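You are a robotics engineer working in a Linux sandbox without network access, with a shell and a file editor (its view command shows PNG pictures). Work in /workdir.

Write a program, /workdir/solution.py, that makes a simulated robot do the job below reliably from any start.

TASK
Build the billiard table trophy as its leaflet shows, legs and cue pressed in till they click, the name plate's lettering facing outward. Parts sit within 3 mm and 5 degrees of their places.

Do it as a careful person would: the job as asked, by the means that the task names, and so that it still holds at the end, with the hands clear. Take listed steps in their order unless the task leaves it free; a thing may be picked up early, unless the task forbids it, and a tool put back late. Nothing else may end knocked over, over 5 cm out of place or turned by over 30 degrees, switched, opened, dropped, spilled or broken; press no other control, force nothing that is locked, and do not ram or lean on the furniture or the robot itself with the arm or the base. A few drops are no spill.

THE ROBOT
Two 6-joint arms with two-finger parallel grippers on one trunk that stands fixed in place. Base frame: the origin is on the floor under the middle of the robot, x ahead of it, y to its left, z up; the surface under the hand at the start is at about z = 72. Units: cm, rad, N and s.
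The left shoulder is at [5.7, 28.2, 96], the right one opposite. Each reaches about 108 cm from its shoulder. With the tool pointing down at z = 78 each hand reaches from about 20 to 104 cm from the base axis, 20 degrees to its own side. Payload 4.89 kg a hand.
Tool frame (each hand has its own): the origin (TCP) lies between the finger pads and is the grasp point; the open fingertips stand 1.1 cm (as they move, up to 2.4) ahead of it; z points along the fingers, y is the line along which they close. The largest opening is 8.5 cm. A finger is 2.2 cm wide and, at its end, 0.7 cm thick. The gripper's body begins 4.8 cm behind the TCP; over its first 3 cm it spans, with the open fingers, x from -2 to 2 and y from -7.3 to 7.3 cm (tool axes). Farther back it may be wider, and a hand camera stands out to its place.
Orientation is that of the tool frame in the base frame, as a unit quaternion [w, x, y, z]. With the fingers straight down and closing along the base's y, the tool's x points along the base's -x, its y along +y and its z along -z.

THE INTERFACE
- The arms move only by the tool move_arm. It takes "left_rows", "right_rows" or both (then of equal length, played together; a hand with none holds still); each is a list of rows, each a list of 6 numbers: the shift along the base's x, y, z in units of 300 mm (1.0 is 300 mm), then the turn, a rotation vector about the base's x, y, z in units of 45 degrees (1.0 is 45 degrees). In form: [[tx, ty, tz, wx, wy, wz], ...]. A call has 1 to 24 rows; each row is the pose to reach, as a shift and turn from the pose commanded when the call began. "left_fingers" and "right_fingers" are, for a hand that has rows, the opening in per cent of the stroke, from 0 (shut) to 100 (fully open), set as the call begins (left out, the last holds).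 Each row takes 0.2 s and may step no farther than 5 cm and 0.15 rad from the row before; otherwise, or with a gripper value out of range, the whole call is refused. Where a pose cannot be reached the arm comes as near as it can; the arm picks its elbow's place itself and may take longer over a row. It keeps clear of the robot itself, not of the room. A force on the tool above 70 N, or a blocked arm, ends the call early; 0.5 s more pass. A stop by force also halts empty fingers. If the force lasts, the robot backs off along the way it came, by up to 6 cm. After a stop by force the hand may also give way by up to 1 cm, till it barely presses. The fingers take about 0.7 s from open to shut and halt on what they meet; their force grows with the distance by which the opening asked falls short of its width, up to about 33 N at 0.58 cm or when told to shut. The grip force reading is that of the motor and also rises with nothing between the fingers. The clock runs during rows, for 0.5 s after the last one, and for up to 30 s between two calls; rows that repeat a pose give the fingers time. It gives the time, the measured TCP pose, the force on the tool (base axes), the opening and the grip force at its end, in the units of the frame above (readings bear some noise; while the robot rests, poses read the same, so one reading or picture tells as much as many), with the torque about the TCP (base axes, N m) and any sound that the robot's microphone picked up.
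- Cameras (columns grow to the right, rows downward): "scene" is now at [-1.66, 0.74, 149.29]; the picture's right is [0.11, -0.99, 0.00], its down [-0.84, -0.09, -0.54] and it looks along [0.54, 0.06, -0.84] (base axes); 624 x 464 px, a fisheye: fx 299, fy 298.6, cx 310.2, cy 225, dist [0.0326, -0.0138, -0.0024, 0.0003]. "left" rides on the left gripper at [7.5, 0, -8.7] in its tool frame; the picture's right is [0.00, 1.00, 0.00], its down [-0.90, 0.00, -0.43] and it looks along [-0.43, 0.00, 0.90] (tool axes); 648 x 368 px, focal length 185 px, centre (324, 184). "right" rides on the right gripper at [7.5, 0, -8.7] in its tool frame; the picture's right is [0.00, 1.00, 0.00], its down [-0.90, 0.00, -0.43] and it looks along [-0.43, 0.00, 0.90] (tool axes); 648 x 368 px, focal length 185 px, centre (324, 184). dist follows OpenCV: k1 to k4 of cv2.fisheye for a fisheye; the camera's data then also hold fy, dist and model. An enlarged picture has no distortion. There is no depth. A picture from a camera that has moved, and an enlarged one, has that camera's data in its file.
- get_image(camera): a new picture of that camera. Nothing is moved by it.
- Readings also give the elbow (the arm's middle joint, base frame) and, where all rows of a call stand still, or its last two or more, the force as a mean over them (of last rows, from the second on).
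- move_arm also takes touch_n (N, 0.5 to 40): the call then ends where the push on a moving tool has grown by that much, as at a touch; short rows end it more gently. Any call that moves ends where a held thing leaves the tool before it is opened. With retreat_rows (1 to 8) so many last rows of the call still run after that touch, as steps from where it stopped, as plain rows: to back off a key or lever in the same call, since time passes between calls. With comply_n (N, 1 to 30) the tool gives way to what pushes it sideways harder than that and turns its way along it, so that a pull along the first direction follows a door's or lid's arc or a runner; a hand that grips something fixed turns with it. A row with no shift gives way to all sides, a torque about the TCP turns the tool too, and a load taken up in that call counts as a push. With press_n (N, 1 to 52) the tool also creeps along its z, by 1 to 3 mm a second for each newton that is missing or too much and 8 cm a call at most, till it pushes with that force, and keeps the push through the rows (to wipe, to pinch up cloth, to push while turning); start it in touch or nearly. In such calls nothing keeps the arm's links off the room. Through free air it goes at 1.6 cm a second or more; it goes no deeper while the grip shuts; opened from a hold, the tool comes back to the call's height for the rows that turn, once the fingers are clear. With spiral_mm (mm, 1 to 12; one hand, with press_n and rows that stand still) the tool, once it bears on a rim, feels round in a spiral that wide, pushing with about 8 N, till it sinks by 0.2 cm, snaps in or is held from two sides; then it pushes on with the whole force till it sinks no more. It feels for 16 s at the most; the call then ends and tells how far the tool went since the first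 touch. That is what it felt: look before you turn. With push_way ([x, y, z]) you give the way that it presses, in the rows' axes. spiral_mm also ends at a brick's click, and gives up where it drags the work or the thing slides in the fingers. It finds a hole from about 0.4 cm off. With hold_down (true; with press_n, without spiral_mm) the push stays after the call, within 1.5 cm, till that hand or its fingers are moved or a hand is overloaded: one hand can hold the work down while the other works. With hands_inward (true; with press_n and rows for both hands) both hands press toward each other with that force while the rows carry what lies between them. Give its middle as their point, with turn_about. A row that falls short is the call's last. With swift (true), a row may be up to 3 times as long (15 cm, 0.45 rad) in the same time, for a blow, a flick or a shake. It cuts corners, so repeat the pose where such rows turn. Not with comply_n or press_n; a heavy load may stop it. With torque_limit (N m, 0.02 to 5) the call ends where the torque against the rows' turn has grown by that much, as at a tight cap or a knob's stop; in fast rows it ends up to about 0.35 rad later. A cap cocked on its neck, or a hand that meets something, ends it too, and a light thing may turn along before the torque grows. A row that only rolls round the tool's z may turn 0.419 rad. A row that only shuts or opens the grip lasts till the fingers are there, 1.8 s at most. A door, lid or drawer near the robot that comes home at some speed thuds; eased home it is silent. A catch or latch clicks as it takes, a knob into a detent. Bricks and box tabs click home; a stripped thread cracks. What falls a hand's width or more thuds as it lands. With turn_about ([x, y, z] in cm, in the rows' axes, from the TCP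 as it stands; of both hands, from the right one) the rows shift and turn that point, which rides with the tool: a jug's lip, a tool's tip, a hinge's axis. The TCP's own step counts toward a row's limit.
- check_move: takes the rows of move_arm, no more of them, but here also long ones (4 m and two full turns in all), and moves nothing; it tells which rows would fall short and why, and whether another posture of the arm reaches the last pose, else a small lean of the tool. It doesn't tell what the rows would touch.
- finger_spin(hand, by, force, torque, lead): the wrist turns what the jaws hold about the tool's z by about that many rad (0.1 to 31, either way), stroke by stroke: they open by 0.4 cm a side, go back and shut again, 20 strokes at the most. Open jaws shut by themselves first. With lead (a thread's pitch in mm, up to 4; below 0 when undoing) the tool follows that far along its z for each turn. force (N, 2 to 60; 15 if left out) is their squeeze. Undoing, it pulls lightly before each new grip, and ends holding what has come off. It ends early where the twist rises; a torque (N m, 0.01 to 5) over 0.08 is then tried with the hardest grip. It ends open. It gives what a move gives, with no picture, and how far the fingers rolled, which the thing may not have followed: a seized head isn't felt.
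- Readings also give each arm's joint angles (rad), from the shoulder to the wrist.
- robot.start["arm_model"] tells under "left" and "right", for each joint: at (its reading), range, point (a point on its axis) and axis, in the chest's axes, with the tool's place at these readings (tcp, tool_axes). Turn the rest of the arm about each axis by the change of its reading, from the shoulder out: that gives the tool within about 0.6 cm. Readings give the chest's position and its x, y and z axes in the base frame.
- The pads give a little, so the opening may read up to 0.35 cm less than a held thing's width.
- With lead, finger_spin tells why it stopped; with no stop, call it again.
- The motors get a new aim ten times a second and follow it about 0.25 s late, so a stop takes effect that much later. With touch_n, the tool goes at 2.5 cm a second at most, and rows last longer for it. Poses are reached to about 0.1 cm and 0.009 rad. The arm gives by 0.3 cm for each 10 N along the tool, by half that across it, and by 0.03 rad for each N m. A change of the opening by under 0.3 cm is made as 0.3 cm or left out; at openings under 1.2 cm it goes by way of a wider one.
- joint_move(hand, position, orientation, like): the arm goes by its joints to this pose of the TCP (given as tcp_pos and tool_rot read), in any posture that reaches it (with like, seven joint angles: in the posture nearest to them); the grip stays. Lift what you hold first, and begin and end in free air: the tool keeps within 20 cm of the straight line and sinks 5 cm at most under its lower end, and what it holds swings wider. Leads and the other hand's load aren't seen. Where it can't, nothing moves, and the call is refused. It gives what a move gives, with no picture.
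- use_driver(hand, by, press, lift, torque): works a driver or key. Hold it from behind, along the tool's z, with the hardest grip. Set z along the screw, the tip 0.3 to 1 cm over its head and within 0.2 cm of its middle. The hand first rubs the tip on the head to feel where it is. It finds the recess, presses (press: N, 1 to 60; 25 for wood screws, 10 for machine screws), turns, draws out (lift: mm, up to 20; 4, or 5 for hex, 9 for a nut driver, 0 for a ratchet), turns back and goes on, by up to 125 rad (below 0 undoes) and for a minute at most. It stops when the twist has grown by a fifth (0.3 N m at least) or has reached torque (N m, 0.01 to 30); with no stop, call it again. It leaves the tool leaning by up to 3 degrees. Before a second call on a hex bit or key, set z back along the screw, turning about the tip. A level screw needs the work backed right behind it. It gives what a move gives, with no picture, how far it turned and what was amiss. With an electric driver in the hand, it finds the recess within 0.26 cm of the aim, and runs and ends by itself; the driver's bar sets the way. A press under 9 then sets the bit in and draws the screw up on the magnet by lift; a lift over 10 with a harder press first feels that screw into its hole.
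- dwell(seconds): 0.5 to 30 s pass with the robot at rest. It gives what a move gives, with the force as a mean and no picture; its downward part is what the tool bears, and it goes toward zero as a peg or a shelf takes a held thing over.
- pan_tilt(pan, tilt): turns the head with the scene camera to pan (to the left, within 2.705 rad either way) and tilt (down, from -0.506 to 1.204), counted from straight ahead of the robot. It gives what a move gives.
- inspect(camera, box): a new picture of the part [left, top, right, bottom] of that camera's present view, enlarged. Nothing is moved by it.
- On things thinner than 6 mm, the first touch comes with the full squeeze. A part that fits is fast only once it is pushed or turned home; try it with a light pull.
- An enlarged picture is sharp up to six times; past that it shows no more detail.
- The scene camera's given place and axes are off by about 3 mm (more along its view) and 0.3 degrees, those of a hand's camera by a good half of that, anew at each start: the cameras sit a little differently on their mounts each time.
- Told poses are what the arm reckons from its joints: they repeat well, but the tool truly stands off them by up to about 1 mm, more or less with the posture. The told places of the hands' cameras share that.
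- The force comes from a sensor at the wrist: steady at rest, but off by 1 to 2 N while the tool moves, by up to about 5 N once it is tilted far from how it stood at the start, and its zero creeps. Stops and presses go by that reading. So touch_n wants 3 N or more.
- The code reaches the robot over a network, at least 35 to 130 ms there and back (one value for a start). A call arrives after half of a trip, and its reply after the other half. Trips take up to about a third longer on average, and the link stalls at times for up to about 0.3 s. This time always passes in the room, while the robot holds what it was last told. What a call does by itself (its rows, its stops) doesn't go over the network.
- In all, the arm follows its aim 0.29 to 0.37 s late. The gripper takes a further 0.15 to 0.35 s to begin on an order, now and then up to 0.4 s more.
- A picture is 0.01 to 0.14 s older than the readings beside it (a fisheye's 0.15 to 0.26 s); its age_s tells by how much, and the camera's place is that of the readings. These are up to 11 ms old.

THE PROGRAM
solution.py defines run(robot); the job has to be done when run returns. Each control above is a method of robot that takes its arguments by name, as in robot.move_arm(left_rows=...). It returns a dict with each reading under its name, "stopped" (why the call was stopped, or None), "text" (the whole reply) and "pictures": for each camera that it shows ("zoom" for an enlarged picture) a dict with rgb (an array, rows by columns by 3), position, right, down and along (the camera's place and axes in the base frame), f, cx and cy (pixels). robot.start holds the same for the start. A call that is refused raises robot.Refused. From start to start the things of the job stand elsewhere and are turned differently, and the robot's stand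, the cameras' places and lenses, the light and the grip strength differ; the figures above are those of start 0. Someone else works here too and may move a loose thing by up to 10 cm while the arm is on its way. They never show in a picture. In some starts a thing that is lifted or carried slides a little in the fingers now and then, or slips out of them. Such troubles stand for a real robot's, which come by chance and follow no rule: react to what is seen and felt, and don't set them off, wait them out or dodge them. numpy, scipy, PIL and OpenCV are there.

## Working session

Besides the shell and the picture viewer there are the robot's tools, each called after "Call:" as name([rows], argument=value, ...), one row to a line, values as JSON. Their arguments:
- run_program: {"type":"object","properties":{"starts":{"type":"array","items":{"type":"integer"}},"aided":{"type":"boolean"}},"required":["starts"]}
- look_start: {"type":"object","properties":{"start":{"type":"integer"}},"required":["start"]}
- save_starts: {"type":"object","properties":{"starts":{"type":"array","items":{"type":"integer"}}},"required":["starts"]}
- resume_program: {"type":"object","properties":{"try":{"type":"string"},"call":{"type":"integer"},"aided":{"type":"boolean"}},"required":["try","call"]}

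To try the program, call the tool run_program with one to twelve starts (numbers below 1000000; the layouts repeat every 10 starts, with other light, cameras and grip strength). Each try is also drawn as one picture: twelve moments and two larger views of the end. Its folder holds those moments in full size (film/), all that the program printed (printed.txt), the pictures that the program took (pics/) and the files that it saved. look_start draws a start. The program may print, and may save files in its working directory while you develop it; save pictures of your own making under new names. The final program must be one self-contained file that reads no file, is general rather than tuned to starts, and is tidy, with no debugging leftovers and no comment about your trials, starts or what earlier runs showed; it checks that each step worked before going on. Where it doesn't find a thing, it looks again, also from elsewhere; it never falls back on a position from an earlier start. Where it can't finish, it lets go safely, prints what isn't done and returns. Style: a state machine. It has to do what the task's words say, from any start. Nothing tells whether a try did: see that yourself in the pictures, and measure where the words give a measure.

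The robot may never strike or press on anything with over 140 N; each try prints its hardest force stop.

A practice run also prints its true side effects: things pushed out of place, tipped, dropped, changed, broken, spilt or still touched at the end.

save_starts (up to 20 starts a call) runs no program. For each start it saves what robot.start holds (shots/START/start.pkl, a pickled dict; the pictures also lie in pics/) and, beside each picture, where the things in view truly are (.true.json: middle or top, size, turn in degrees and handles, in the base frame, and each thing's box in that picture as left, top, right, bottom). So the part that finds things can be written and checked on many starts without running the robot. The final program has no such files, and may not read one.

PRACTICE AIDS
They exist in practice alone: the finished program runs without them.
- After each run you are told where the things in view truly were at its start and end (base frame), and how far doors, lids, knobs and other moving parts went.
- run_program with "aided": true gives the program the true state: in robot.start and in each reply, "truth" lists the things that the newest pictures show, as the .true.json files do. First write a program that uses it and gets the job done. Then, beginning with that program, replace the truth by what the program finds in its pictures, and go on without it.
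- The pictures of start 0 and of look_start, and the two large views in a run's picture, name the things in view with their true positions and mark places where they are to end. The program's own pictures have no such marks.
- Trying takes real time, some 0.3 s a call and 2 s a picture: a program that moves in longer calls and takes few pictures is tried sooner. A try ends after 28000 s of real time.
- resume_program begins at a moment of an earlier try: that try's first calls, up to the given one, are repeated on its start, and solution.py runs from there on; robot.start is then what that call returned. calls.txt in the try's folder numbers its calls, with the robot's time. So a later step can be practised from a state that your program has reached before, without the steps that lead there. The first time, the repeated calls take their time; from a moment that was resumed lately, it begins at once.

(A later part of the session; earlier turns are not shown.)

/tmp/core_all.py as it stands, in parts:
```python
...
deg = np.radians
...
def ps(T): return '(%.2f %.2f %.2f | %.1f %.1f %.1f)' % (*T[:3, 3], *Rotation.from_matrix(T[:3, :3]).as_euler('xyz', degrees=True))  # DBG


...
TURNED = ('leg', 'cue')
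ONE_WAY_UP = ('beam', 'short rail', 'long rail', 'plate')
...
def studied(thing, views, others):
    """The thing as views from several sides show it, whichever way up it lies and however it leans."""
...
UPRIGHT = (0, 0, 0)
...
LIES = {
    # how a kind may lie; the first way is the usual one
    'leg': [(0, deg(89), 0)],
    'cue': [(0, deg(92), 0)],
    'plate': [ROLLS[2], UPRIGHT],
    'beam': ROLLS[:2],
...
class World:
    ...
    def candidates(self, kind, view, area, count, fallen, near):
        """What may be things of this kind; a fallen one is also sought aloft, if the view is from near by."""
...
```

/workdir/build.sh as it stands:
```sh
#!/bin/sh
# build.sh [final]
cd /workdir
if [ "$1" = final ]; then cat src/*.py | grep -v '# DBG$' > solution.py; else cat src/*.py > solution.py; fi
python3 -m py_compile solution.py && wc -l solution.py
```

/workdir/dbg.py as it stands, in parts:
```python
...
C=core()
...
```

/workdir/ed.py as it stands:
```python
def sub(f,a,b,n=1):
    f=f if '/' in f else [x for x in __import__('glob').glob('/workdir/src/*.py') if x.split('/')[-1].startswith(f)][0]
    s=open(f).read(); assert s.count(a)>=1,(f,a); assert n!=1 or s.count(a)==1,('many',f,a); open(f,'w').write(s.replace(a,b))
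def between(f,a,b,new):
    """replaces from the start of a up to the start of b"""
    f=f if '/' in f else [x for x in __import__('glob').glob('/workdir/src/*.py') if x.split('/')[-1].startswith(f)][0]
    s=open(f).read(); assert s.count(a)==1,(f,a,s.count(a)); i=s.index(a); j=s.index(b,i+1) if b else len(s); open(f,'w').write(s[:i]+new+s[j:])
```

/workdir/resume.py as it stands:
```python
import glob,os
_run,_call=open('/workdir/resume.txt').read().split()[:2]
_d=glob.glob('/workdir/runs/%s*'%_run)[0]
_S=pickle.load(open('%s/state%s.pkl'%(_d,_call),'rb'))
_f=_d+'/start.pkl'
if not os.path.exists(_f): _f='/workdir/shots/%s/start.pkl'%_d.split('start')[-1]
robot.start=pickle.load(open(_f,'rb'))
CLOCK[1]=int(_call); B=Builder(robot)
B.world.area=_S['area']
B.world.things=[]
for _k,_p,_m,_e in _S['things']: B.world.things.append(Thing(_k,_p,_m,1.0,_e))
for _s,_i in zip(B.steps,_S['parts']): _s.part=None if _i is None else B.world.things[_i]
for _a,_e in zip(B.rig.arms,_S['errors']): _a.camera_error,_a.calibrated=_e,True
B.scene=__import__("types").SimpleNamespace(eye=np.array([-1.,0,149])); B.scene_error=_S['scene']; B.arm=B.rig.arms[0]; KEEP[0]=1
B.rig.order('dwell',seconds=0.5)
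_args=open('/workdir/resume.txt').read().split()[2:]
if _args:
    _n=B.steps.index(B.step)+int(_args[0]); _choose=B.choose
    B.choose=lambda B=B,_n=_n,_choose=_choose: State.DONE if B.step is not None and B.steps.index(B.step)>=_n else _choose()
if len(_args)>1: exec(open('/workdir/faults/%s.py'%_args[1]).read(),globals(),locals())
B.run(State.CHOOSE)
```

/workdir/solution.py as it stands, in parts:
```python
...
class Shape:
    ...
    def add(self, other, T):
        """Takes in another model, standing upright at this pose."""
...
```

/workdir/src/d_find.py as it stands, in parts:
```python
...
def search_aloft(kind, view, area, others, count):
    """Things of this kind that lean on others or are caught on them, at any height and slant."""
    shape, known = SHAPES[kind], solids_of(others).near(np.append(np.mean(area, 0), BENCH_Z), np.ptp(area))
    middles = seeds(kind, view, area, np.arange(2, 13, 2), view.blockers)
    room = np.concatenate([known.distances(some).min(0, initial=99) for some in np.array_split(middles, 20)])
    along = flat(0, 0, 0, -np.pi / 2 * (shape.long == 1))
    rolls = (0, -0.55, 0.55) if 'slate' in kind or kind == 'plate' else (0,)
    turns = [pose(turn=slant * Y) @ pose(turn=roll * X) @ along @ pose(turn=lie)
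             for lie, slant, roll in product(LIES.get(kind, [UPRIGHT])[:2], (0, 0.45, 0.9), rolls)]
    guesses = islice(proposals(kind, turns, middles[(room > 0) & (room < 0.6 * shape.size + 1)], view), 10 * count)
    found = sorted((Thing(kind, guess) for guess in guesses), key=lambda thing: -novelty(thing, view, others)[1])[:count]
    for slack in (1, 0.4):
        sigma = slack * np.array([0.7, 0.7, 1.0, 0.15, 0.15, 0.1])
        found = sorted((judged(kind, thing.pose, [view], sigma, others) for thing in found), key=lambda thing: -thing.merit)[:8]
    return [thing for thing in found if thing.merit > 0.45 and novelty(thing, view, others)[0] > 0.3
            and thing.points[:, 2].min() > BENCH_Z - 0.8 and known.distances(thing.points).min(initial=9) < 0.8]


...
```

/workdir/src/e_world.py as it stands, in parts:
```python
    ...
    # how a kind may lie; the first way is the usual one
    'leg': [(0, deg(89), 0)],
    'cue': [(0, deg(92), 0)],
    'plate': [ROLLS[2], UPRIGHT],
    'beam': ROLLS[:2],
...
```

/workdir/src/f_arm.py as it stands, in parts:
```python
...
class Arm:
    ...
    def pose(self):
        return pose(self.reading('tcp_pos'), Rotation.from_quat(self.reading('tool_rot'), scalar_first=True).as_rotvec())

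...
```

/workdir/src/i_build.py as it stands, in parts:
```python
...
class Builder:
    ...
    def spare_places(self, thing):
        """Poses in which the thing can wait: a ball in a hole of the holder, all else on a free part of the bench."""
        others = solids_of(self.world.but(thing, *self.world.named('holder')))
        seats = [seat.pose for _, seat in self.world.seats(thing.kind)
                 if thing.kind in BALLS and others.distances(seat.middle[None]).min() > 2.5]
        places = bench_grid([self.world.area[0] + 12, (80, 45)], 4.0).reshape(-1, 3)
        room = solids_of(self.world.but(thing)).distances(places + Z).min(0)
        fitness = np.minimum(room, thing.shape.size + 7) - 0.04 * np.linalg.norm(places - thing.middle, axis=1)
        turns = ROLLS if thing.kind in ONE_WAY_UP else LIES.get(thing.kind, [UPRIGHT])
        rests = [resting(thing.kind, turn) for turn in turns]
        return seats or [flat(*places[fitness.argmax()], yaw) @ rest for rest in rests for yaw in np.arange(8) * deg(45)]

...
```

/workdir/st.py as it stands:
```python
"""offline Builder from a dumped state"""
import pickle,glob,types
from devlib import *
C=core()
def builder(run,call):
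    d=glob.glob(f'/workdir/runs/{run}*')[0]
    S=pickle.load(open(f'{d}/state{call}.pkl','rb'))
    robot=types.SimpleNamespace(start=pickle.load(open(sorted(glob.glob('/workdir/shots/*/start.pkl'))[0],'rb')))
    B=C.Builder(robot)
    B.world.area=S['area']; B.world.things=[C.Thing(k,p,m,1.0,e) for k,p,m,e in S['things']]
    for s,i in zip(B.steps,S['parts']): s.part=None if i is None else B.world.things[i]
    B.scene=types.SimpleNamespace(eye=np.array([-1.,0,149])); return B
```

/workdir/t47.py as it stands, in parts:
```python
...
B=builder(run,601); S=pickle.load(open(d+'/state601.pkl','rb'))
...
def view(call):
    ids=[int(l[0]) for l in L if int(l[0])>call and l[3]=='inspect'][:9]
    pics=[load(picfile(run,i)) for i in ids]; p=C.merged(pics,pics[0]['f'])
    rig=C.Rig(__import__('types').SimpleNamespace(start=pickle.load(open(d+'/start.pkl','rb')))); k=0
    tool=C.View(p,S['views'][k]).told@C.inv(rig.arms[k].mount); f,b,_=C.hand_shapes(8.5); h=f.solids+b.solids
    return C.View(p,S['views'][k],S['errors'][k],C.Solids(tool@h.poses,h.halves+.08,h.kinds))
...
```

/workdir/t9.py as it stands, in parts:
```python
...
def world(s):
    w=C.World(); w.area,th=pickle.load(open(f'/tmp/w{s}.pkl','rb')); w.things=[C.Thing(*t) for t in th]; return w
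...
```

View /tmp/m.png

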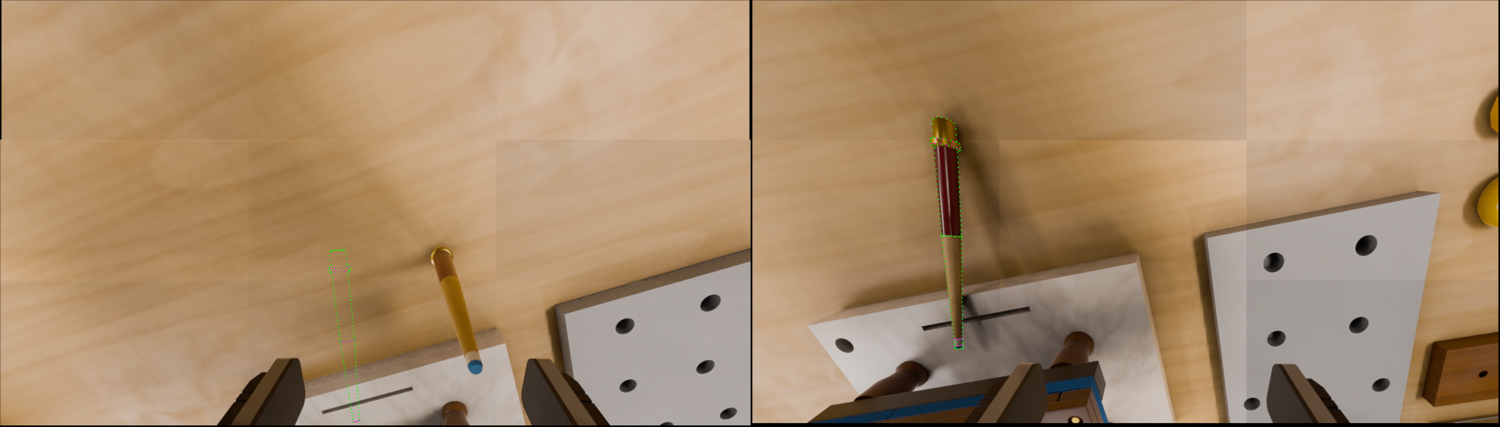

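```bash
cd /workdir; grep -n "^ONE_WAY_UP\|^TURNED\|LIES" src/*.py | cut -c1-170; python3 - <<'E'
from ed import *
sub('e',"""    'leg': [(0, deg(89), 0)],
    'cue': [(0, deg(92), 0)],
""","""    'leg': [(0, deg(89), 0), UPRIGHT],
    'cue': [(0, deg(92), 0), UPRIGHT],
""")
sub('i',"ROLLS if thing.kind in ONE_WAY_UP else LIES.get(thing.kind, [UPRIGHT])","ROLLS if thing.kind in ONE_WAY_UP else LIES.get(thing.kind, [UPRIGHT])[:1]")
E
./build.sh; cat > t48.py <<'E'
from t47 import *
for call,spot in ((616,(51.3,12.36)),(651,(56,15)),(817,(60,18)),(796,(60,-2)),(671,(79,-2))):
    v=view(call) if call!=796 else None
    if v is None: continue
    t0=time.time(); area=np.array(spot)+[[-13],[13]]
    f=sorted(B.world.candidates('cue',v,area,20,True,True),key=lambda t:-t.merit)
    print(call,'%.0fs'%(time.time()-t0),' '.join('%s%.2f'%(C.ps(t.pose),t.merit) for t in f[:3]),flush=True)
    if f and f[0].merit>.3:
        s=C.studied(f[0],[v],B.world.things); print('   studied',C.ps(s.pose),s.merit)
E
python3 t48.py
```

```text
src/b_shapes.py:312:TURNED = ('leg', 'cue')
src/b_shapes.py:313:ONE_WAY_UP = ('beam', 'short rail', 'long rail', 'plate')
src/d_find.py:166:    for lean, end, turn in product(leans, (0, np.pi), LIES.get(thing.kind, [UPRIGHT])):
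src/d_find.py:255:    size, lies = SHAPES[kind].size, LIES.get(kind, [UPRIGHT])
src/d_find.py:283:             for lie, slant, roll in product(LIES.get(kind, [UPRIGHT])[:2], (0, 0.45, 0.9), rolls)]
src/e_world.py:5:LIES = {
src/i_build.py:344:        turns = ROLLS if thing.kind in ONE_WAY_UP else LIES.get(thing.kind, [UPRIGHT])
2630 solution.py
616 5s (52.51 13.97 72.03 | -0.0 -0.1 -0.0)0.65 (52.43 13.96 72.02 | -0.0 0.1 -0.1)0.60 (58.95 14.56 74.87 | -74.0 82.2 -163.6)0.26
   studied (52.50 13.96 72.11 | -0.0 -0.3 -0.0) 0.6536138285842191
651 31s (52.51 13.97 71.98 | -0.0 0.1 -0.0)0.57 (52.34 14.19 71.95 | -0.2 -0.1 -0.0)0.18 (59.48 21.19 72.78 | 180.0 88.0 178.4)0.17
   studied (52.51 13.97 71.95 | 0.0 0.1 -0.0) 0.5667523513692878
817 49s (48.69 7.66 72.79 | 180.0 88.0 156.5)0.27 (48.37 7.07 71.56 | 35.6 72.7 22.4)0.24 (57.43 3.90 72.81 | -180.0 88.0 -23.1)0.21
671 30s (75.10 2.49 75.40 | 94.7 62.7 -177.4)0.19 (62.21 -6.13 75.39 | -180.0 88.0 177.2)0.12 (74.86 15.79 77.34 | -123.7 69.5 151.0)0.11
```

```bash
cd /workdir; python3 - <<'E'
from ed import *
sub('d',"""    turns = [pose(turn=slant * Y) @ pose(turn=roll * X) @ along @ pose(turn=lie)
             for lie, slant, roll in product(LIES.get(kind, [UPRIGHT])[:2], (0, 0.45, 0.9), rolls)]
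""","""    lies = LIES.get(kind, [UPRIGHT])[:1 if kind in TURNED else 2]
    turns = [pose(turn=slant * Y) @ pose(turn=roll * X) @ along @ pose(turn=lie)
             for lie, slant, roll in product(lies, (0, 0.45, 0.9), rolls)]
""")
E
./build.sh; cat > t48.py <<'E'
from t47 import *
for call,spot in ((817,(56,9)),):
    v=view(call)
    t0=time.time(); area=np.array(spot)+[[-13],[13]]
    f=sorted(B.world.candidates('cue',v,area,20,True,True),key=lambda t:-t.merit)
    print(call,'%.0fs'%(time.time()-t0),' '.join('%s%.2f'%(C.ps(t.pose),t.merit) for t in f[:3]),flush=True)
    if f and f[0].merit>.3:
        s=C.studied(f[0],[v],B.world.things); print('   studied',C.ps(s.pose),s.merit)
E
python3 t48.py; cat src/f_arm.py | sed -n 50,259p
```

```text
2631 solution.py
817 8s (49.87 7.40 73.20 | 21.3 79.9 4.2)0.61 (57.27 3.97 72.81 | -180.0 88.0 -23.0)0.20 (61.23 21.17 72.79 | -180.0 88.0 178.6)0.12
   studied (49.87 7.41 73.21 | 21.5 79.9 4.3) 0.6015833939579183
    axis = np.cross(-Z, T[:3, 2])
    tilt = unit(axis) * np.arctan2(np.linalg.norm(axis), -T[2, 2])
    return yaw_of(pose(turn=-tilt) @ T @ inv(DOWN)), tilt


def wrapped(angle):
    return (angle + np.pi) % (2 * np.pi) - np.pi


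@dataclass
class Posture:
    stretch: float          # from the shoulder to the wrist
    spin: float             # of the last joint
    yaw: float              # of the tool, counted on the way that the last joint can turn
    links: np.ndarray       # balls that cover the wrist and forearm

    @property
    def reached(self):
        return 25 < self.stretch < UPPER_ARM + FOREARM - 0.6 and abs(self.spin) < 3.0


class Interrupted(Exception):
    """A move did not go as planned: the arm met something, or its part left the fingers."""


class Rig:
    """The robot, its newest readings and a count of the snaps that it has heard."""

    def __init__(self, robot):
        self.robot, self.reading = robot, robot.start
        self.arms = [Arm(self, 'left', 1), Arm(self, 'right', -1)]
        self.bench = bench_colour(robot.start['pictures']['scene']['rgb'])
        self.snaps = 0
        self.mover = self.arms[0]           # the arm that was moved last

    def order(self, control, **arguments):
        if CLOCK[1] > 1400: raise SystemError('too many calls')  # DBG
        self.reading = getattr(self.robot, control)(**arguments)
        self.snaps += 'snap' in self.reading.get('heard', '')
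        CLOCK[:] = self.reading['time_s'], CLOCK[1] + 1  # DBG
        if self.reading.get('heard'): note('    HEARD', self.reading['heard'])  # DBG
        if self.reading['stopped']: note('    touch' if 'as much as was asked' in self.reading['stopped'] else '    STOP', self.reading['stopped'][:110] * ('as much as was asked' not in self.reading['stopped']), self.mover.reading('ft_force'), self.mover.reading('torque'))  # DBG
        return self.reading

    def enlarged(self, camera, box):
        CLOCK[1] += 1  # DBG
        return self.robot.inspect(camera=camera, box=[int(edge) for edge in box])['pictures']['zoom']


class Arm:
    def __init__(self, rig, name, side):
        self.rig, self.name, self.side = rig, name, side
        self.shoulder = np.add(rig.reading['chest position'], rig.robot.start['arm_model'][name]['point'][0])
        self.parked = oriented((40, 62 * side, 112), 0)
        picture = rig.robot.start['pictures'][name]
        self.first_view = View(picture, bench_colour(picture['rgb']))
        self.mount = inv(self.pose) @ self.first_view.told
        self.camera_error = np.eye(4)
        self.calibrated = False
        self.loaded = False                 # it is meant to hold a part
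        self.misses = []                    # grips that have failed since the last good one
        self.last_hold = None               # where it was last known to do so

    def reading(self, name):
        return self.rig.reading[f'{self.name}_{name}']

    @property
    def pose(self):
        return pose(self.reading('tcp_pos'), Rotation.from_quat(self.reading('tool_rot'), scalar_first=True).as_rotvec())

    @property
    def width(self):
        return float(np.clip(self.reading('gripper_width'), 0, STROKE))

    @property
    def holding(self):
        return self.width > 0.2 and self.reading('grasp_force') > 8

    @property
    def solids(self):
        """The parts of the hand that may hide something from its camera."""
        fingers, body, _ = hand_shapes(round(self.width, 1))
        hand = fingers.solids + body.solids
        return Solids(self.pose @ hand.poses, hand.halves + 0.08, hand.kinds)

    @property
    def bulk(self):
        """The hand and forearm, as things in the other arm's way."""
        links = self.posture(self.pose).links
        balls = Solids([pose(link[:3]) for link in links], links[:, [3, 3, 3]], [SPHERE] * len(links))
        return hand_solids(self.pose, self.width) + balls

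    @property
    def other(self):
        return next(arm for arm in self.rig.arms if arm is not self)

    def posture(self, T):
        along = T[:3, 2]
        centre = T[:3, 3] - TOOL_LENGTH * along
        x, y, _ = centre - self.shoulder
        heading = np.arctan2(y, x) + self.side * np.arcsin(ARM_OFFSET / max(np.hypot(x, y), ARM_OFFSET))
        across = np.array([-np.sin(heading), np.cos(heading), 0])
        link = unit(np.cross(along, across))
        bend = centre - WRIST_LINK * link
        wrist = bend + WRIST_SIDE * self.side * across
        stretch, out = np.linalg.norm(wrist - self.shoulder), unit(wrist - self.shoulder)
        part = (stretch ** 2 + UPPER_ARM ** 2 - FOREARM ** 2) / (2 * stretch)
        elbow = self.shoulder + part * out + np.sqrt(max(UPPER_ARM ** 2 - part ** 2, 0)) * np.cross(out, across)
        spin = np.arctan2(np.cross(link, T[:3, 0]) @ along, -link @ T[:3, 0])
        joints = [centre + 5 * along, centre - 2 * along, bend - link, wrist + 2 * self.side * across]
        balls = np.vstack([joints, np.linspace(centre, bend, 3), np.linspace(bend, wrist, 4)[1:], np.linspace(wrist, elbow, 10)[1:]])
        return Posture(stretch, spin, heading + spin + wrapped(yaw_and_tilt(T)[0] - heading - spin), Shape.rows(balls, [5.2]))

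    def between(self, A, B, step, turn_step=0.13):
        """Poses on the straight way from A (left out) to B."""
        yaws = np.array([self.posture(T).yaw for T in (A, B)])
        tilts = np.array([yaw_and_tilt(T)[1] for T in (A, B)])
        turn = abs(yaws[1] - yaws[0]) + np.linalg.norm(tilts[1] - tilts[0])
        count = max(1, int(np.ceil(max(np.linalg.norm(B[:3, 3] - A[:3, 3]) / step, turn / turn_step))))
        shares = np.column_stack([np.linspace(1, 0, count + 1), np.linspace(0, 1, count + 1)])[1:]
        return [oriented(share @ [A[:3, 3], B[:3, 3]], share @ yaws, share @ tilts) for share in shares]

    def play(self, poses, width=None, **options):
        """Goes through the poses, one to a row; gives the reason for a stop, if there was one."""
        self.rig.mover = self
        while poses:
            start = self.pose
            shifts = np.array([T[:3, 3] - start[:3, 3] for T in poses[:24]])
            turns = np.array([turn_of(T @ inv(start)) for T in poses[:24]])
            count = 1 + np.argmax(np.append(np.linalg.norm(np.diff(turns, axis=0), axis=1) > 0.146, True))
            order, poses = {f'{self.name}_rows': np.hstack([shifts / 30, turns / deg(45)])[:count].tolist()}, poses[count:]
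            if width is not None:
                order[f'{self.name}_fingers'] = float(np.clip(100 * width / STROKE, 0, 100))
            stop = self.rig.order('move_arm', **order, **options)['stopped']
            if self.loaded and (not self.holding or 'left the tool' in (stop or '')):
                self.last_hold = start
                raise Interrupted('it moved in the fingers')
            if stop:
                return stop
            width = None
        return None

    def through(self, corners, step):
        poses = []
        for A, B in zip([self.pose, *corners], corners):
            poses += self.between(A, B, step) + [B]
        return poses

    def go(self, poses, width=None, **options):
        if self.play(poses, width, **options):
            raise Interrupted('the arm was stopped on its way')

    def move(self, *corners, width=None, step=3.5):
        """Goes through free air."""
        self.go(self.through(corners, step), width)

    def settle(self, target):
        """Takes out what the joints' friction has left of a move."""
        for _ in range(3):
            distance, angle = gap_between(self.pose, target)
            if distance + 4 * angle < 0.06 or self.play(self.between(self.pose, target, distance / 2 + 1e-6, 1)[:1] * 2):
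                break

    def feel(self, target, force=4.0, step=0.2):
        """Goes straight toward the target, but only till something is touched."""
        return self.play(self.between(self.pose, target, step, 0.03), touch_n=force)

    def push(self, force):
        """Pushes down ever harder, till something snaps or the force is there, and eases off again."""
        snaps, zero = self.rig.snaps, self.reading('ft_force')[2]
        for _ in range(10):
            missing = force - self.reading('ft_force')[2] + zero
            note('    push', self.pose[2, 3], force - missing, self.width)  # DBG
            deeper = raised(self.pose, -min(missing / STIFFNESS, 0.5))
            if self.rig.snaps > snaps or missing < 2 or self.play(self.between(self.pose, deeper, 0.1) + [deeper]):
                break
        self.move(raised(self.pose, (self.reading('ft_force')[2] - zero) / STIFFNESS), step=0.3)
        return self.rig.snaps > snaps

    def grip(self, width=None):
        """Sets the fingers with the arm at rest; with no width, it just takes new readings."""
        self.play([self.pose], width)

    def pixels(self, tool, points):
        """Where the hand's camera has these points, and how far ahead of it they are."""
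        seen = carry(inv(tool @ self.mount), points)
        depth = np.maximum(seen[:, 2:], 3)
        return self.first_view.centre + self.first_view.focal * seen[:, :2] / depth, depth

    def in_sight(self, tool, points, obstacles):
        """Which of the points the hand's camera sees from this pose of the tool."""
        fingers, body, _ = hand_shapes(round(self.width, 1))
        hidden = (obstacles + (fingers.solids + body.solids).at(tool)).hide(points, carry(tool, CAMERA))
        return ~hidden & self.first_view.shows(self.pixels(tool, points)[0])

    def look(self, points, margin=1.0, tiles=1):
        """A view from the hand's camera that just holds these points, made of tiles x tiles enlarged pictures."""
        first, (pixels, depth) = self.first_view, self.pixels(self.pose, points)
        spans = np.clip([pixels - first.focal * margin / depth, pixels + first.focal * margin / depth], 0, first.size)
        low, high = spans.min((0, 1)), spans.max((0, 1))
        size = first.size * max(1 / 6, *((high - low) / first.size))
        corner = np.clip((low + high - size) / 2, 0, first.size - size)
        corners = [corner + size * cell / tiles for cell in product(range(tiles), repeat=2)]
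        boxes = [[*np.floor(c), *np.minimum(np.ceil(c + size / tiles) + 1, first.size)] for c in corners]
        pictures = [self.rig.enlarged(self.name, box) for box in boxes]
        picture = merged(pictures, pictures[0]['f']) if tiles > 1 else pictures[0]
        hands = self.solids + self.other.solids if self.other.loaded else self.solids
        return View(picture, first.bench, self.camera_error, hands)
```

```bash
cd /workdir; ./build.sh final; python3 -m pyflakes solution.py 2>&1 | head; awk 'length>140{print FILENAME":"FNR": "length}' solution.py | wc -l;  awk 'length>130' solution.py | wc -l; awk 'length>120' solution.py | wc -l; grep -n "DBG\|note(\|pickle\|KEEP\|CLOCK\|open(\|time\." solution.py | head; python3 - <<'E'
import ast,re,collections
s=open('solution.py').read(); t=ast.parse(s)
words=collections.Counter(re.findall(r'[A-Za-z_]\w*',s))
names=set()
for n in ast.walk(t):
    if isinstance(n,(ast.FunctionDef,ast.ClassDef)): names.add(n.name)
    if isinstance(n,ast.Name) and isinstance(n.ctx,ast.Store): names.add(n.id)
    if isinstance(n,ast.Attribute) and isinstance(n.ctx,ast.Store): names.add(n.attr)
    if isinstance(n,ast.alias): names.add(n.asname or n.name)
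    if isinstance(n,ast.arg): names.add(n.arg)
print('once:',[n for n in names if words[n]==1])
# unused locals
for f in ast.walk(t):
    if isinstance(f,ast.FunctionDef):
        st={n.id for n in ast.walk(f) if isinstance(n,ast.Name) and isinstance(n.ctx,ast.Store)}|{a.arg for a in f.args.args}
        ld={n.id for n in ast.walk(f) if isinstance(n,ast.Name) and isinstance(n.ctx,ast.Load)}
        u=st-ld-{'_','self'}
        if u: print(f.name,u)
E
awk 'length>135{print FNR": "$0}' solution.py | cut -c1-200
```

```text
2573 solution.py
python3.13: No module named pyflakes
1
14
59
once: ['release', 'turn_over', 'study', 'review', 'grasp', 'choose', '__add__', 'approach', 'calibrate', 'check', 'nudge', 'set_aside', 'recover', 'survey', 'align', 'press', 'on_level']
follow {'lack'}
1781:     return obstacles.clearance(balls), (balls[:, 2] - balls[:, 3]).min() - BENCH_Z - 2.4, 20 * (UPPER_ARM + FOREARM - 0.3 - posture.stretch)
2011:         fits = [judged(thing.kind, thing.pose, views, [slack, slack, 0.06, 0.004, 0.004, slack * swing], others) for slack in (0.15, 0.5)]
2272:         self.pick, self.aside = pick or self.cheapest([part for part in parts if part not in ready], None) or self.clearing(parts), pick is None
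2483:             fits = [judged(part.kind, guess, views[:1], sigma, self.world.but(part)) for guess in [self.goal] + [part.pose] * part.exact]
```

```bash
cd /workdir; grep -v 'DBG$' src/g_plan.py
```

```text
# ---------------------------------------------------------------------------- grips and paths

TWO_WAYS = ('beam', 'middle slate')


@dataclass
class Hold:
    """Where the pads meet a part, in the part's frame."""
    point: tuple
    axis: np.ndarray
    width: float
    depth: float = 1.2          # how far at most the fingertips go past the point
    cost: float = 0.0
    leeway: float = 0.0         # how far beside the pads' middle the point may lie


@dataclass
class Pick:
    """A pose in which the hand can close on a part, and the part's pose in the hand then.

    With a stroke, the fingers are shut and push the part along that way instead, or drag it if it is thin.
    """
    arm: Arm
    thing: Thing
    tool: np.ndarray
    opening: float
    width: float
    held: np.ndarray
    cost: float
    stroke: np.ndarray = None

    @property
    def drags(self):
        return self.stroke is not None and self.thing.thin

    def backed(self, distance):
        """The tool's pose so far back on the way in: upward, but keeping the part between the fingers."""
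        closing, along = self.tool[:3, 1:3].T
        return shifted(self.tool, distance * (-along if self.drags else unit(Z - closing * closing[2])))


@dataclass
class Place:
    """The pose at which the hand lets go of a part: drop above the part's goal."""
    goal: np.ndarray
    drop: float
    cost: float
    held: np.ndarray            # the part's pose in the hand that this was planned for

    def tool(self, held, height=0.0):
        return raised(self.goal, height) @ inv(held)


def holds(thing):
    kind, shape = thing.kind, thing.shape
    up = thing.pose[2, :3]
    round_about = [flat(0, 0, 0, yaw)[:3, 0] @ thing.pose[:3, :3] for yaw in np.arange(12) * deg(15)]
    if kind in BALLS:
        return [Hold((0, 0, 0), axis, 2.2, 0.55, leeway=0.4) for axis in round_about]
    if kind in TURNED:
        stands = up[2] > 0.7
        axes = [unit(axis * [1, 1, 0]) for axis in round_about] if stands else [unit(np.cross(Z, up))]
        if kind == 'cue':
            return [Hold((0, 0, 9.0), axis, 0.95, 1.3) if stands else Hold((0, 0, 5.3), axis, 1.12) for axis in axes]
        others = [] if stands else [Hold((0, 0, 3.4), axes[0], 2.27, 1.0, 1.5), Hold((0, 0, 3.1), Z, 6.2, 0.8, 2.5, 0.45)]
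        return [Hold((0, 0, 4.35), axis, 2.27, 1.0) for axis in axes] + others
    width, centre = shape.high - shape.low, shape.middle
    if kind == 'plate' and abs(up[2]) > 0.7:
        return [Hold(centre + np.sign(up[2]) * Z, X, 8.0, 1.0)]
    if kind == 'plate':
        by_ends = [Hold(centre + z * Z, X, 8.0, cost=4 + abs(z)) for z in (0, -0.5, 0.5)]
        return [Hold(centre + x * X, Z, width[2], cost=abs(x)) for x in (0, -1.2, 1.2)] + by_ends
    if 'slate' in kind:
        return [Hold((0, y, 0.6), X, width[0], cost=0.5 * abs(y)) for y in (0, -1.5, 1.5)]
    if thing.toppled:
        thick = BEAM_TOP if kind == 'beam' else width[2]
        ways = product(both(2 * width[0] / 9), ((Y, width[1]), (Z, thick)))
        return [Hold((x, centre[1], thick / 2), axis, across) for x, (axis, across) in ways]
    return [Hold((x, centre[1], 0.9), Y, width[1], cost=0.5 * abs(x)) for x in np.arange(-2, 3) * width[0] / 9]


def hand_at(tool, width):
    points = hand_points(round(width, 1))
    return np.column_stack([carry(tool, points[:, :3]), points[:, 3]])


def hand_balls(arm, tool, width, posture=None):
    return np.vstack([hand_at(tool, width), (posture or arm.posture(tool)).links])


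def released(width):
    """The opening at which the fingers are clear of a part this wide."""
    return min(width + 0.5, STROKE)


def strain(posture):
    return 0.5 * max(0, posture.stretch - 76) + 3 * max(0, abs(posture.spin) - 2.6)


def tightness(room):
    return 5 * max(0.0, 0.6 - room)


def grips(thing):
    """Ways to close on the part: cost, pose of the tool, opening, width and the part's pose in the hand."""
    axes = np.vstack([thing.pose[:3, :3].T, -thing.pose[:3, :3].T])
    up = Z if thing.kind in BALLS + TURNED else axes[axes[:, 2].argmax()]
    floor, found = (thing.points @ up).min() + max(0, BENCH_Z - thing.points[:, 2].min()), []
    lies = thing.kind in TURNED and thing.pose[2, 2] < 0.7
    levels = {'middle slate': [(0.42, 0)], 'end slate': [(0.22, 0)], 'plate': [(-0.05, 0)], 'cue': [(0.12, 0)]}.get(
        thing.kind, [(0.22, 0)] if thing.kind in BALLS + TURNED else [(0.25, 0), (0.75, 1.5)])
    for hold in holds(thing):
        point, axis = carry(thing.pose, hold.point), thing.pose[:3, :3] @ hold.axis
        if abs(axis[2]) > 0.68 or abs(axis @ up) > 0.9:
            continue
        tip = tip_ahead(hold.width)
        raising = lies and not hold.leeway
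        square = thing.kind == 'cue' or thing.kind == 'plate' and hold.axis is Z
        tilts = (0, 12, 22, 30, 38, 45, 52, 60) if raising else (0,) if square else (0, 12, 24, 36, 48)
        sideways = [(0, 0, 0, 0)]       # lean toward a finger, twist, shift along the pads, cost
        if hold.leeway:
            sideways += [(0, 0, shift, 1.0) for shift in both(hold.leeway)]
        if thing.kind in BALLS:
            sideways += [(lean, 0, 0, 2.5) for lean in both(12)]
        elif hold.width < 2.5 and (lies or thing.kind not in TURNED):
            sideways += [(lean, 0, 0, 2.5) for lean in both(9)]
        if 'slate' in thing.kind:
            sideways += [(0, twist, 0, 0.4 * abs(twist)) for twist in (-9, -5, 5, 9)]
        for closing in (axis, -axis):
            straight = np.eye(4)
            straight[:3, 2] = unit(closing * (closing @ up) - up)
            straight[:3, 0], straight[:3, 1], straight[:3, 3] = np.cross(closing, straight[:3, 2]), closing, point
            for tilt in sorted({sign * tilt for tilt in tilts for sign in (-1, 1)}):
                for (lean, twist, shift, side_cost), (level, level_cost) in product(sideways, levels):
                    pad = pose((0.7 * np.sin(deg(tilt)) + shift, 0, hold.depth - tip))
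                    tool = straight @ flat(0, 0, 0, deg(twist)) @ pose(turn=(0, deg(tilt), 0)) @ pose(turn=(deg(lean), 0, 0)) @ pad
                    corners = [(x, y, tip) for x in both(1.1) for y in both(hold.width / 2 + 1.0)]
                    back = pose((0, 0, min(0, (floor + level - (carry(tool, corners) @ up).min()) / (tool[:3, 2] @ up))))
                    if hold.leeway and (abs(pad[0, 3]) > 0.65 or hold.depth + back[2, 3] < 0.25):
                        continue
                    held = inv(straight @ pose(turn=(0, deg(tilt), 0)) @ pad @ back) @ thing.pose
                    cost = hold.cost + side_cost + level_cost + 0.04 * abs(abs(tilt) - 45 * raising)
                    cost += 3 * (thing.kind == 'leg' and abs(unit(carry(inv(held), CAMERA) - thing.shape.middle)[2]) > 0.89)
                    for play, play_cost in ((0.9, 0), (0.45, 0.8)):
                        opening = min(hold.width + play + 0.05 * abs(twist), STROKE)
                        found.append((cost + play_cost, tool @ back, opening, hold.width, held))
    return sorted(found, key=lambda grip: grip[0])


def shows_lettering(held):
    """Whether the hand's camera is on the lettered side of a plate that is held so."""
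    return carry(inv(held), CAMERA)[1] < 0


def variants(kind, goal, held):
    """The poses of the part that all count as the goal; the plate goes into its slot only with the lettering in sight."""
    if kind in BALLS:
        ways = product(yaw_of(goal) + np.arange(8) * deg(45), deg([0, -20, 20]), (0, -0.25, 0.25))
        tools = [oriented(goal[:3, 3], yaw) @ pose((0, beside, 0), (0, tilt, 0)) for yaw, tilt, beside in ways]
        return [tool @ pose(turn=turn_of(held)) for tool in tools]
    if kind == 'plate' and goal[2, 2] > 0.7 and goal[2, 3] > BENCH_Z + 0.5 and not shows_lettering(held):
        return []
    turns = np.arange(24) * deg(15) if kind in TURNED else (0, np.pi) if kind in TWO_WAYS else (0,)
    return [goal @ flat(0, 0, 0, turn) for turn in turns]


def best_place(arm, kind, held, width, goals, obstacles):
    """The best way to set the held part down at one of the goals, or None."""
    options = []
    for goal in goals:
        for variant in variants(kind, goal, held):
            tool = variant @ inv(held)
            if -tool[2, 2] > np.cos(deg(62)) and abs(tool[2, 1]) < 0.2:
                postures = [arm.posture(raised(tool, height)) for height in (0, 5)]
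                if all(posture.reached for posture in postures):
                    cost = max(map(strain, postures)) + 0.15 * abs(postures[0].spin) + 1.5 * (1 + tool[2, 2])
                    options.append((cost + np.linalg.norm(variant[:3, 3] - goal[:3, 3]), variant, tool))
    best, opening = None, released(width)
    for cost, variant, tool in sorted(options, key=lambda option: option[0]):
        if best and best.cost <= cost:
            break
        thin = 'slate' in kind or kind == 'plate' and variant[2, 2] < 0.7
        for drop in (0.25, 0.4, 0.55, 0.7) if kind in BALLS else (0, 0.2, 0.4, 0.6) if thin else (0,):
            room = obstacles.clearance(hand_balls(arm, raised(tool, drop), opening))
            if room > 0.1:
                beside = obstacles.only(obstacles.bounds[1][:, 2] > hand_balls(arm, raised(tool, drop), width)[:, 2].min())
                room = min(beside.clearance(hand_balls(arm, raised(tool, drop + rise), opening)) for rise in (0, 2, 4))
                points = carry(raised(variant, 2.0), SHAPES[kind].points[::8])
                unseen = hidden_share(points, carry(raised(tool, 2.0), CAMERA), obstacles)
                total = cost + 2 * drop + tightness(room) + 6 * unseen
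                if room > 0.1 and (best is None or total < best.cost):
                    best = Place(variant, drop, total, held)
                break
    return best


def covered(thing, others):
    """Whether one of the others lies on the thing."""
    solids = solids_of(others)
    solids = solids.only(solids.bounds[1][:, 2] > thing.points[:, 2].min() + 0.35)
    return thing.kind not in IN_HOLDER and solids.clearance(Shape.rows(thing.points + 0.9 * Z, [0])) < -0.25


def way_out(pick, obstacles):
    """The first shift of a gripped part: a little way up or, from under something, aslant till it is free."""
    def room(shift):
        return min(beside.clearance(Shape.rows(points + share * shift, [0]), 0) for share in frange(0.1, 1, 0.1))

    beside = obstacles.only(obstacles.bounds[1][:, 2] > pick.thing.points[:, 2].min() + 0.35)
    points = np.vstack([pick.thing.points, hand_at(pick.tool, pick.width)[:, :3]])
    if pick.thing.kind in IN_HOLDER and not pick.thing.toppled and pick.thing.pose[2, 2] > 0.95 or room(5 * Z) > -0.3:
        return 2.7 * Z
    shifts = [pose(turn=yaw * Z)[:3, :3] @ pose(turn=slant * Y)[:3, :3] @ (5 * Z)
              for slant, yaw in product(deg([0, 15, 30, 45, 60, 75]), np.arange(16) * np.pi / 8)]
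    return max(shifts, key=lambda shift: room(shift) + 0.03 * shift[2])


def hidden_share(points, eye, obstacles):
    return obstacles.near(points[0], 16).hide(points, eye).mean()


def best_pick(arms, thing, goals, obstacles, limit=np.inf):
    """The best way to take the part so that it can be set down at one of the goals, or None."""
    least = -0.3 if thing.hemmed else 0.03 if thing.exact else -0.2
    beside = obstacles.only(obstacles.bounds[1][:, 2] > thing.points[:, 2].min() + 0.35)
    best, places = None, {}
    for cost, tool, opening, width, held in grips(thing):
        for arm in arms:
            blame = sum(max(0, 1 - change_between(tool, miss) / 5) for miss in arm.misses)
            pick = Pick(arm, thing, tool, opening, width, held, cost + 4 * blame + 0.02 * abs(tool[1, 3] - 25 * arm.side))
            if pick.cost >= limit or blame > 1.2:
                continue
            way = [pick.backed(distance) for distance in (0, 2, 4.5)]
            postures = [arm.posture(T) for T in way]
            pick.cost += max(map(strain, postures))
            if pick.cost >= limit or not all(posture.reached for posture in postures):
                continue
            hand = hand_balls(arm, tool, opening, postures[0])
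            if obstacles.clearance(hand, 0.5) < least:
                continue
            blocking = beside.only(beside.bounds[1][:, 2] > hand[:, 2].min())
            room = min(blocking.clearance(hand_balls(arm, T, opening, posture), 0.6) for T, posture in zip(way, postures))
            pick.cost += tightness(room) + 3 * hidden_share(thing.points[::8], carry(way[1], CAMERA), beside)
            if room < least or pick.cost >= limit:
                continue
            key = (arm, width, *held_key(thing.kind, held))
            if key not in places:
                places[key] = best_place(arm, thing.kind, held, width, goals, obstacles)
            if places[key] and pick.cost + places[key].cost < limit:
                pick.cost += places[key].cost
                best, limit = pick, pick.cost
    return best


def best_handover(giver, thing, held, goals, obstacles):
    """The pose in which a toppled part is held out, and the other hand's pick, a quarter turn nearer to upright."""
    taker, kind, quarter = giver.other, thing.kind, np.pi / 2
    roll = quarter * np.round(np.arctan2(-held[2, 1], -held[2, 2]) / quarter)
    righted = Thing(kind, raised(resting(kind, (roll - np.sign(roll) * quarter, 0, 0)), BENCH_Z))
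    halfway = pose(turn=(roll - np.sign(roll) * quarter / 2, 0, 0)) @ pose(-thing.shape.middle)
    places = product((8, 13, 20, 28), (50, 42, 58), (0, -12, 12), deg([0, 180, -30, 150, 30, 210]))
    poses = [flat(x, y, BENCH_Z + height, yaw) @ halfway for height, x, y, yaw in places]

    def suits(arm, tool, width):
        posture = arm.posture(tool)
        return (tool[1, 2] * arm.side < -0.3 and posture.reached and strain(posture) < 0.5
                and obstacles.clearance(hand_balls(arm, tool, width, posture)) > 1.5)

    poses = [T for T in poses if suits(giver, T @ inv(held), giver.width)
             and obstacles.clearance(Shape.rows(Thing(kind, T).points, [0]), 4) > 3]
    giving, best, limit = hand_solids(halfway @ inv(held), released(giver.width)), None, np.inf
    for cost, tool, opening, width, taken in takewhile(lambda grip: grip[0] < limit, grips(righted)):
        pick = Pick(taker, thing, halfway @ inv(taken), opening, width, taken, cost)
        sees_face = kind != 'plate' or righted.toppled or shows_lettering(taken)
        if (np.allclose(tool @ taken, righted.pose) and sees_face
                and all(giving.clearance(hand_at(pick.backed(distance), opening)) > 0.4 for distance in (0, 2, 4.5))):
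            T = next((T for T in poses if suits(taker, T @ inv(taken), opening)), None)
            if T is not None and not righted.toppled:
                place = best_place(taker, kind, taken, width, goals, obstacles)
                cost += place.cost if place else np.inf
            if T is not None and cost < limit:
                best, limit = (T @ inv(held), pick), cost
    return best


def strokes(arms, thing, beside, area):
    """For each way in which the part can be pushed: its yaw, and for each cm of it how hemmed in the part is there."""
    def hemmed(shift):
        middle = thing.middle + shift
        above = np.array([(*middle + height * Z, radius) for height, radius in ((7, 5.5), (13, 8))])
        stretch = min(arm.posture(oriented(middle + 2 * Z, 0)).stretch for arm in arms)
        return 0.3 * max(0, stretch - 77) - beside.clearance(above, 3.0)

    body = np.vstack([thing.points, thing.points + 0.9 * Z])
    walls = [yaw_of(T) for T in beside.near(thing.middle, thing.shape.size + 2).poses] + list(deg([0, 30, 60]))
    for yaw in np.add.outer(np.unique(np.round(np.mod(walls, np.pi / 2), 2)), np.arange(4) * np.pi / 2).ravel():
        rooms, costs = [], []
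        for shift in np.arange(17)[:, None] * flat(0, 0, 0, yaw)[:3, 0]:
            rooms.append(beside.clearance(Shape.rows(body + shift, [0]), 3.0))
            if rooms[-1] < min(rooms[0], 0) - 0.15 or np.any(((thing.points + shift)[:, :2] < area[0] + 4) & (shift[:2] < 0)):
                break
            costs.append(hemmed(shift) - rooms[-1] + 0.1 * len(costs))
        toll = 0.55 * np.arange(len(costs))         # a stroke that falls short can be followed by another
        yield yaw, np.minimum.accumulate((costs + toll)[::-1])[::-1] - toll - costs[0]


def lowest_tip(tool):
    """The middle of the lowest edge or face of the shut fingers."""
    points = carry(tool, hand_shapes(0.0)[0].points)
    return points[points[:, 2] < points[:, 2].min() + 0.01].mean(0)


def behind(thing, tool, way, side):
    """The tool's pose, shifted so that the shut fingers stand just behind the part, and the cost of pushing from there."""
    fingers = hand_shapes(0.0)[0].points
    tool = shifted(tool, side * np.cross(Z, way) + (thing.points[:, 2].min() + 0.3 - lowest_tip(tool)[2]) * Z)
    while thing.solids.clearance(Shape.rows(carry(tool, fingers), [0])) < -0.1:
        tool = shifted(tool, -0.3 * way)
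    tips = carry(tool, fingers[fingers[:, 2] > tip_ahead(0.0) - 1])
    cost = 0.5 * max(0, (tips @ way).max() - (thing.points @ way).min())        # beside the part, the fingers wedge it
    while thing.solids.clearance(Shape.rows(carry(tool, fingers), [0])) < 0.35:
        tool = shifted(tool, -0.3 * way)
    return tool, cost


def on_top(thing, tool, way, side):
    """The tool's pose, shifted so that the shut fingers rest on the leading half of a thin part, to drag it."""
    ahead = thing.points @ way
    spot = thing.middle + (0.4 + side / 2) * (thing.points[ahead > ahead.max() - 0.3].mean(0) - thing.middle)
    spot[2] = thing.points[:, 2].max()
    return shifted(tool, spot - lowest_tip(tool)), 0.0


def best_nudge(arms, thing, obstacles, area):
    """The best way to slide a hemmed-in part along to where there is room round it, or None."""
    def free(arm, tool):
        return arm.posture(tool).reached and beside.clearance(hand_balls(arm, tool, 0.0), 0.3) > 0.15

    def supported(tool):
        return not thing.thin or obstacles.clearance(Shape.rows(lowest_tip(tool)[None] - 0.8 * Z, [0])) < -0.25

    best, limit = None, 1.0 if thing.hemmed else -0.2
    beside = obstacles.only(obstacles.bounds[1][:, 2] > thing.points[:, 2].min() + 0.35)
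    ways = sorted(strokes(arms, thing, beside, area), key=lambda way: way[1].min())
    tilts = [tilt * Y for tilt in (0, -20, 20, -38, 38) + both(55) * thing.thin] + [lean * X for lean in (-15, 15, -30, 30)]
    for (yaw, costs), tilt, spin, side, arm in product(ways, tilts, np.arange(8) * deg(45), (0, -0.7, 0.7), arms):
        way, cost = flat(0, 0, 0, yaw)[:3, 0], np.abs(tilt) @ [0.04, 0.02, 0] + 0.3 * abs(np.sin(2 * spin)) + 0.1 * abs(side)
        if costs.min() + cost >= limit:
            continue
        tool = oriented(thing.middle, yaw + spin) @ pose(turn=deg(tilt)) @ pose(-tip_ahead(0.0) * Z)
        if not arm.posture(tool).reached:
            continue
        tool, awkward = (on_top if thing.thin else behind)(thing, tool, way, side)
        pick = Pick(arm, thing, tool, 0.0, 0.0, np.eye(4), cost + awkward, way)
        if all(free(arm, pick.backed(distance)) for distance in (5, 2.5)):
            path = (shifted(tool, length * way) for length in range(costs.argmin() + 1))
            count = len(list(takewhile(lambda T: supported(T) and free(arm, T), path)))
            if count > 2 and pick.cost + costs[2:count].min() < limit:
                pick.cost, pick.stroke = pick.cost + costs[2:count].min(), (2.3 + costs[2:count].argmin()) * way
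                best, limit = pick, pick.cost
    return best


def held_key(kind, held):
    """What tells one way of holding from another, leaving out turns that the part does not show."""
    return np.round(held[:3, 3:] if kind in BALLS else held[:3, 2:] if kind in TURNED else held[:3], 1).ravel()


def within_reach(arm, T):
    """The pose, drawn toward the shoulder as far as is needed."""
    for _ in range(40):
        if arm.posture(T).stretch < UPPER_ARM + FOREARM - 1.5:
            break
        T = shifted(T, unit((arm.shoulder - T[:3, 3]) * [1, 1, 0]))
    return T


def room_for(arm, T, load, obstacles):
    """The room round the arm and its load (balls in the tool's frame); over the bench, some is kept for things not known."""
    posture = arm.posture(T)
    balls = np.vstack([np.column_stack([carry(T, load[:, :3]), load[:, 3]]), posture.links])
    return obstacles.clearance(balls), (balls[:, 2] - balls[:, 3]).min() - BENCH_Z - 2.4, 20 * (UPPER_ARM + FOREARM - 0.3 - posture.stretch)


def route(arm, start, goal, load, obstacles):
    """Corners of a low, free path for the arm and its load, and what room it lacks."""
    def room(T):
        return min(room_for(arm, T, load, obstacles))

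    def lack(corners, worst):
        most = 0.0
        for A, B in zip([start] + corners, corners):
            for T in arm.between(A, B, 2.0, 0.2):
                wanted = min([1.8] + [free - 0.15 + 0.25 * change_between(T, end) for end, free in ends])
                most = max(most, wanted - room(T))
                if most >= worst:
                    return most
        return most

    ends = [(start, room(start)), (goal, room(goal))]
    low, best = min(start[2, 3], goal[2, 3]), ([goal], np.inf)
    for rise, pull in sorted(product(range(0, 33, 3), (0, 10, 22)), key=lambda way: way[0] + 0.8 * way[1]):
        up, over = (within_reach(arm, raised(T, low + rise - T[2, 3])) if T[2, 3] < low + rise - 0.5 else None for T in (start, goal))
        corners = [up, over, goal]
        if pull:
            way = arm.between(start if up is None else up, goal if over is None else over, 2.0)
            corners.insert(1, shifted(way[len(way) // 2], -pull * X))
        corners = [corner for corner in corners if corner is not None]
        lacking = lack(corners, best[1])
        if lacking < best[1]:
            best = corners, lacking
        if lacking <= 0:
            break
    return best
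```

```bash
cd /workdir; grep -n "on_level" -B1 -A6 src/*.py | cut -c1-170; grep -n '#' solution.py | grep -v -- '# ---' | sed -E 's/^([0-9]+):.*# /\1 /' | cut -c1-120 | head -70; awk 'length>130{print FNR": "$0}' solution.py | cut -c1-170; sed -n 1,15p src/f_arm.py; grep -n "^def \|^class " solution.py | sed -E 's/^[0-9]+:(def|class) //; s/[(:].*//' | sort | uniq -d
```

```text
src/c_vision.py-123-
src/c_vision.py:124:    def on_level(self, pixel, z):
src/c_vision.py-125-        ray = self.camera[:3, :3] @ np.append((np.asarray(pixel) - self.centre) / self.focal, 1)
src/c_vision.py-126-        return self.eye + ray * (z - self.eye[2]) / ray[2]
src/c_vision.py-127-
src/c_vision.py-128-    def sample(self, image, pixels):
src/c_vision.py-129-        pixels = pixels.astype(np.float32)
src/c_vision.py-130-        return cv2.remap(image, pixels[..., 0], pixels[..., 1], cv2.INTER_LINEAR, borderMode=cv2.BORDER_REPLICATE)
429 colour, share, then mean and spread of log(red/green), log(blue/green) and log(green), the bench's being 0
467 lacquer looks paler from a low angle
569 px by which blur moves the sharpest edge toward its dark side
680 a ball's outline swells or shrinks with the light, so its size tells little
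724 measured from close by
725 it may lie otherwise than it seems, and wants another look
726 no grip has room to spare, so one that may brush a neighbour is tried
1029 how a kind may lie; the first way is the usual one
1038 groups of kinds that look alike: how many there are of each, and the least merit to believe in one
1152 N for each cm that the arm gives along the tool
1207 from the shoulder to the wrist
1208 of the last joint
1209 of the tool, counted on the way that the last joint can turn
1210 balls that cover the wrist and forearm
1229 the arm that was moved last
1250 it is meant to hold a part
1251 grips that have failed since the last good one
1252 where it was last known to do so
1411 how far at most the fingertips go past the point
1413 how far beside the pads' middle the point may lie
1447 the part's pose in the hand that this was planned for
1519 lean toward a finger, twist, shift along the pads, cost
1702 a stroke that falls short can be followed by another
1719 beside the part, the fingers wedge it
1825 points of the part that must meet the work
1826 how far beside its place the part still finds its way in
1828 it has clicked, or was felt to be all the way down
1830 how many the machine has gone through for it
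1868 find the things with the head's camera
1869 measure how the hands' cameras sit
1870 plan the next part's grip, or clear the way for it
1871 look for a missing part with a hand's camera
1872 look from two sides at a part that may have fallen
1873 measure the part from close by
1874 push a hemmed-in part to where it can be gripped
1876 pass a toppled part to the other hand, a quarter turn further
1878 measure the held part against the work
1882 measure the part in its place
1883 lay the held part on a spare place
1884 after a slip or a knock
1885 look over all that has been built
1891 for one part
1893 how far a held part may have moved along and about the tool's axes, and how much that is favoured
1899 the cue can slide so far down in the fingers and still be held, so it is carried that much higher
1910 where to look for a missing part
1911 from where it has been looked for
1912 the part is taken only to get it out of the way
1913 the work may have been disturbed since it was last looked over
704:         error, plinth, drifts = pose(*values[:6].reshape(2, 3)), start @ pose(*values[6:12].reshape(2, 3)), values[12:].reshape(-1, 3)
862:     blockers = blockers.only(blockers.distances(np.linspace(carry(guess, shape.middle), views[0].eye, 25)).min(1) < shape.size + 3)
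1083:         fixed = Solids([pose((90, 0, BENCH_Z - 10)), pose((130, edge - 40, BENCH_Z - 1))], [(80, 150, 10), (80, 40, 10)], [BOX] * 2)
1136:             found = sum((self.candidates(kind, view, area, 4 * missing[kind] + 16, kind in fallen, bool(only)) for kind in kinds), [])
1301:         balls = np.vstack([joints, np.linspace(centre, bend, 3), np.linspace(bend, wrist, 4)[1:], np.linspace(wrist, elbow, 10)[1:]])
1535:                     tool = straight @ flat(0, 0, 0, deg(twist)) @ pose(turn=(0, deg(tilt), 0)) @ pose(turn=(deg(lean), 0, 0)) @ pad
1781:     return obstacles.clearance(balls), (balls[:, 2] - balls[:, 3]).min() - BENCH_Z - 2.4, 20 * (UPPER_ARM + FOREARM - 0.3 - posture.stretch)
1802:         up, over = (within_reach(arm, raised(T, low + rise - T[2, 3])) if T[2, 3] < low + rise - 0.5 else None for T in (start, goal))
2001:         fits = [fit_shape(shape, flat(*spot, yaw_of(self.plinth.pose)), [self.scene], [1.5, 1.5, 0.08, 0.003, 0.003, 0.15], blockers)
2011:         fits = [judged(thing.kind, thing.pose, views, [slack, slack, 0.06, 0.004, 0.004, slack * swing], others) for slack in (0.15, 0.5)]
2048:             best = max(fits, key=lambda fit: fit.merit * (not overlaps(fit, others)) * (1 - 0.2 * gap_between(fit.pose, part.pose)[1]))
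2183:         return None if part.kind in BALLS else best_nudge(arms or self.rig.arms, part, self.world.obstacles(part), self.world.area)
2272:         self.pick, self.aside = pick or self.cheapest([part for part in parts if part not in ready], None) or self.clearing(parts), pick is None
2483:             fits = [judged(part.kind, guess, views[:1], sigma, self.world.but(part)) for guess in [self.goal] + [part.pose] * part.exact]
# ---------------------------------------------------------------------------- the hands and arms

DOWN = pose(turn=(0, np.pi, 0))
STROKE = 8.53
CAMERA = (7.5, 0, -8.7)
STIFFNESS = 33.0        # N for each cm that the arm gives along the tool
UPPER_ARM, FOREARM, ARM_OFFSET, WRIST_SIDE, WRIST_LINK, TOOL_LENGTH = 42.5, 39.2, 13.4, 12.7, 10.0, 24.2


def tip_ahead(width):
    """How far the fingertips stand ahead of the TCP at this opening."""
    return np.sqrt(5.75 ** 2 - (3.7 - (STROKE - width) / 2) ** 2) - 3.3


@lru_cache(maxsize=None)
```

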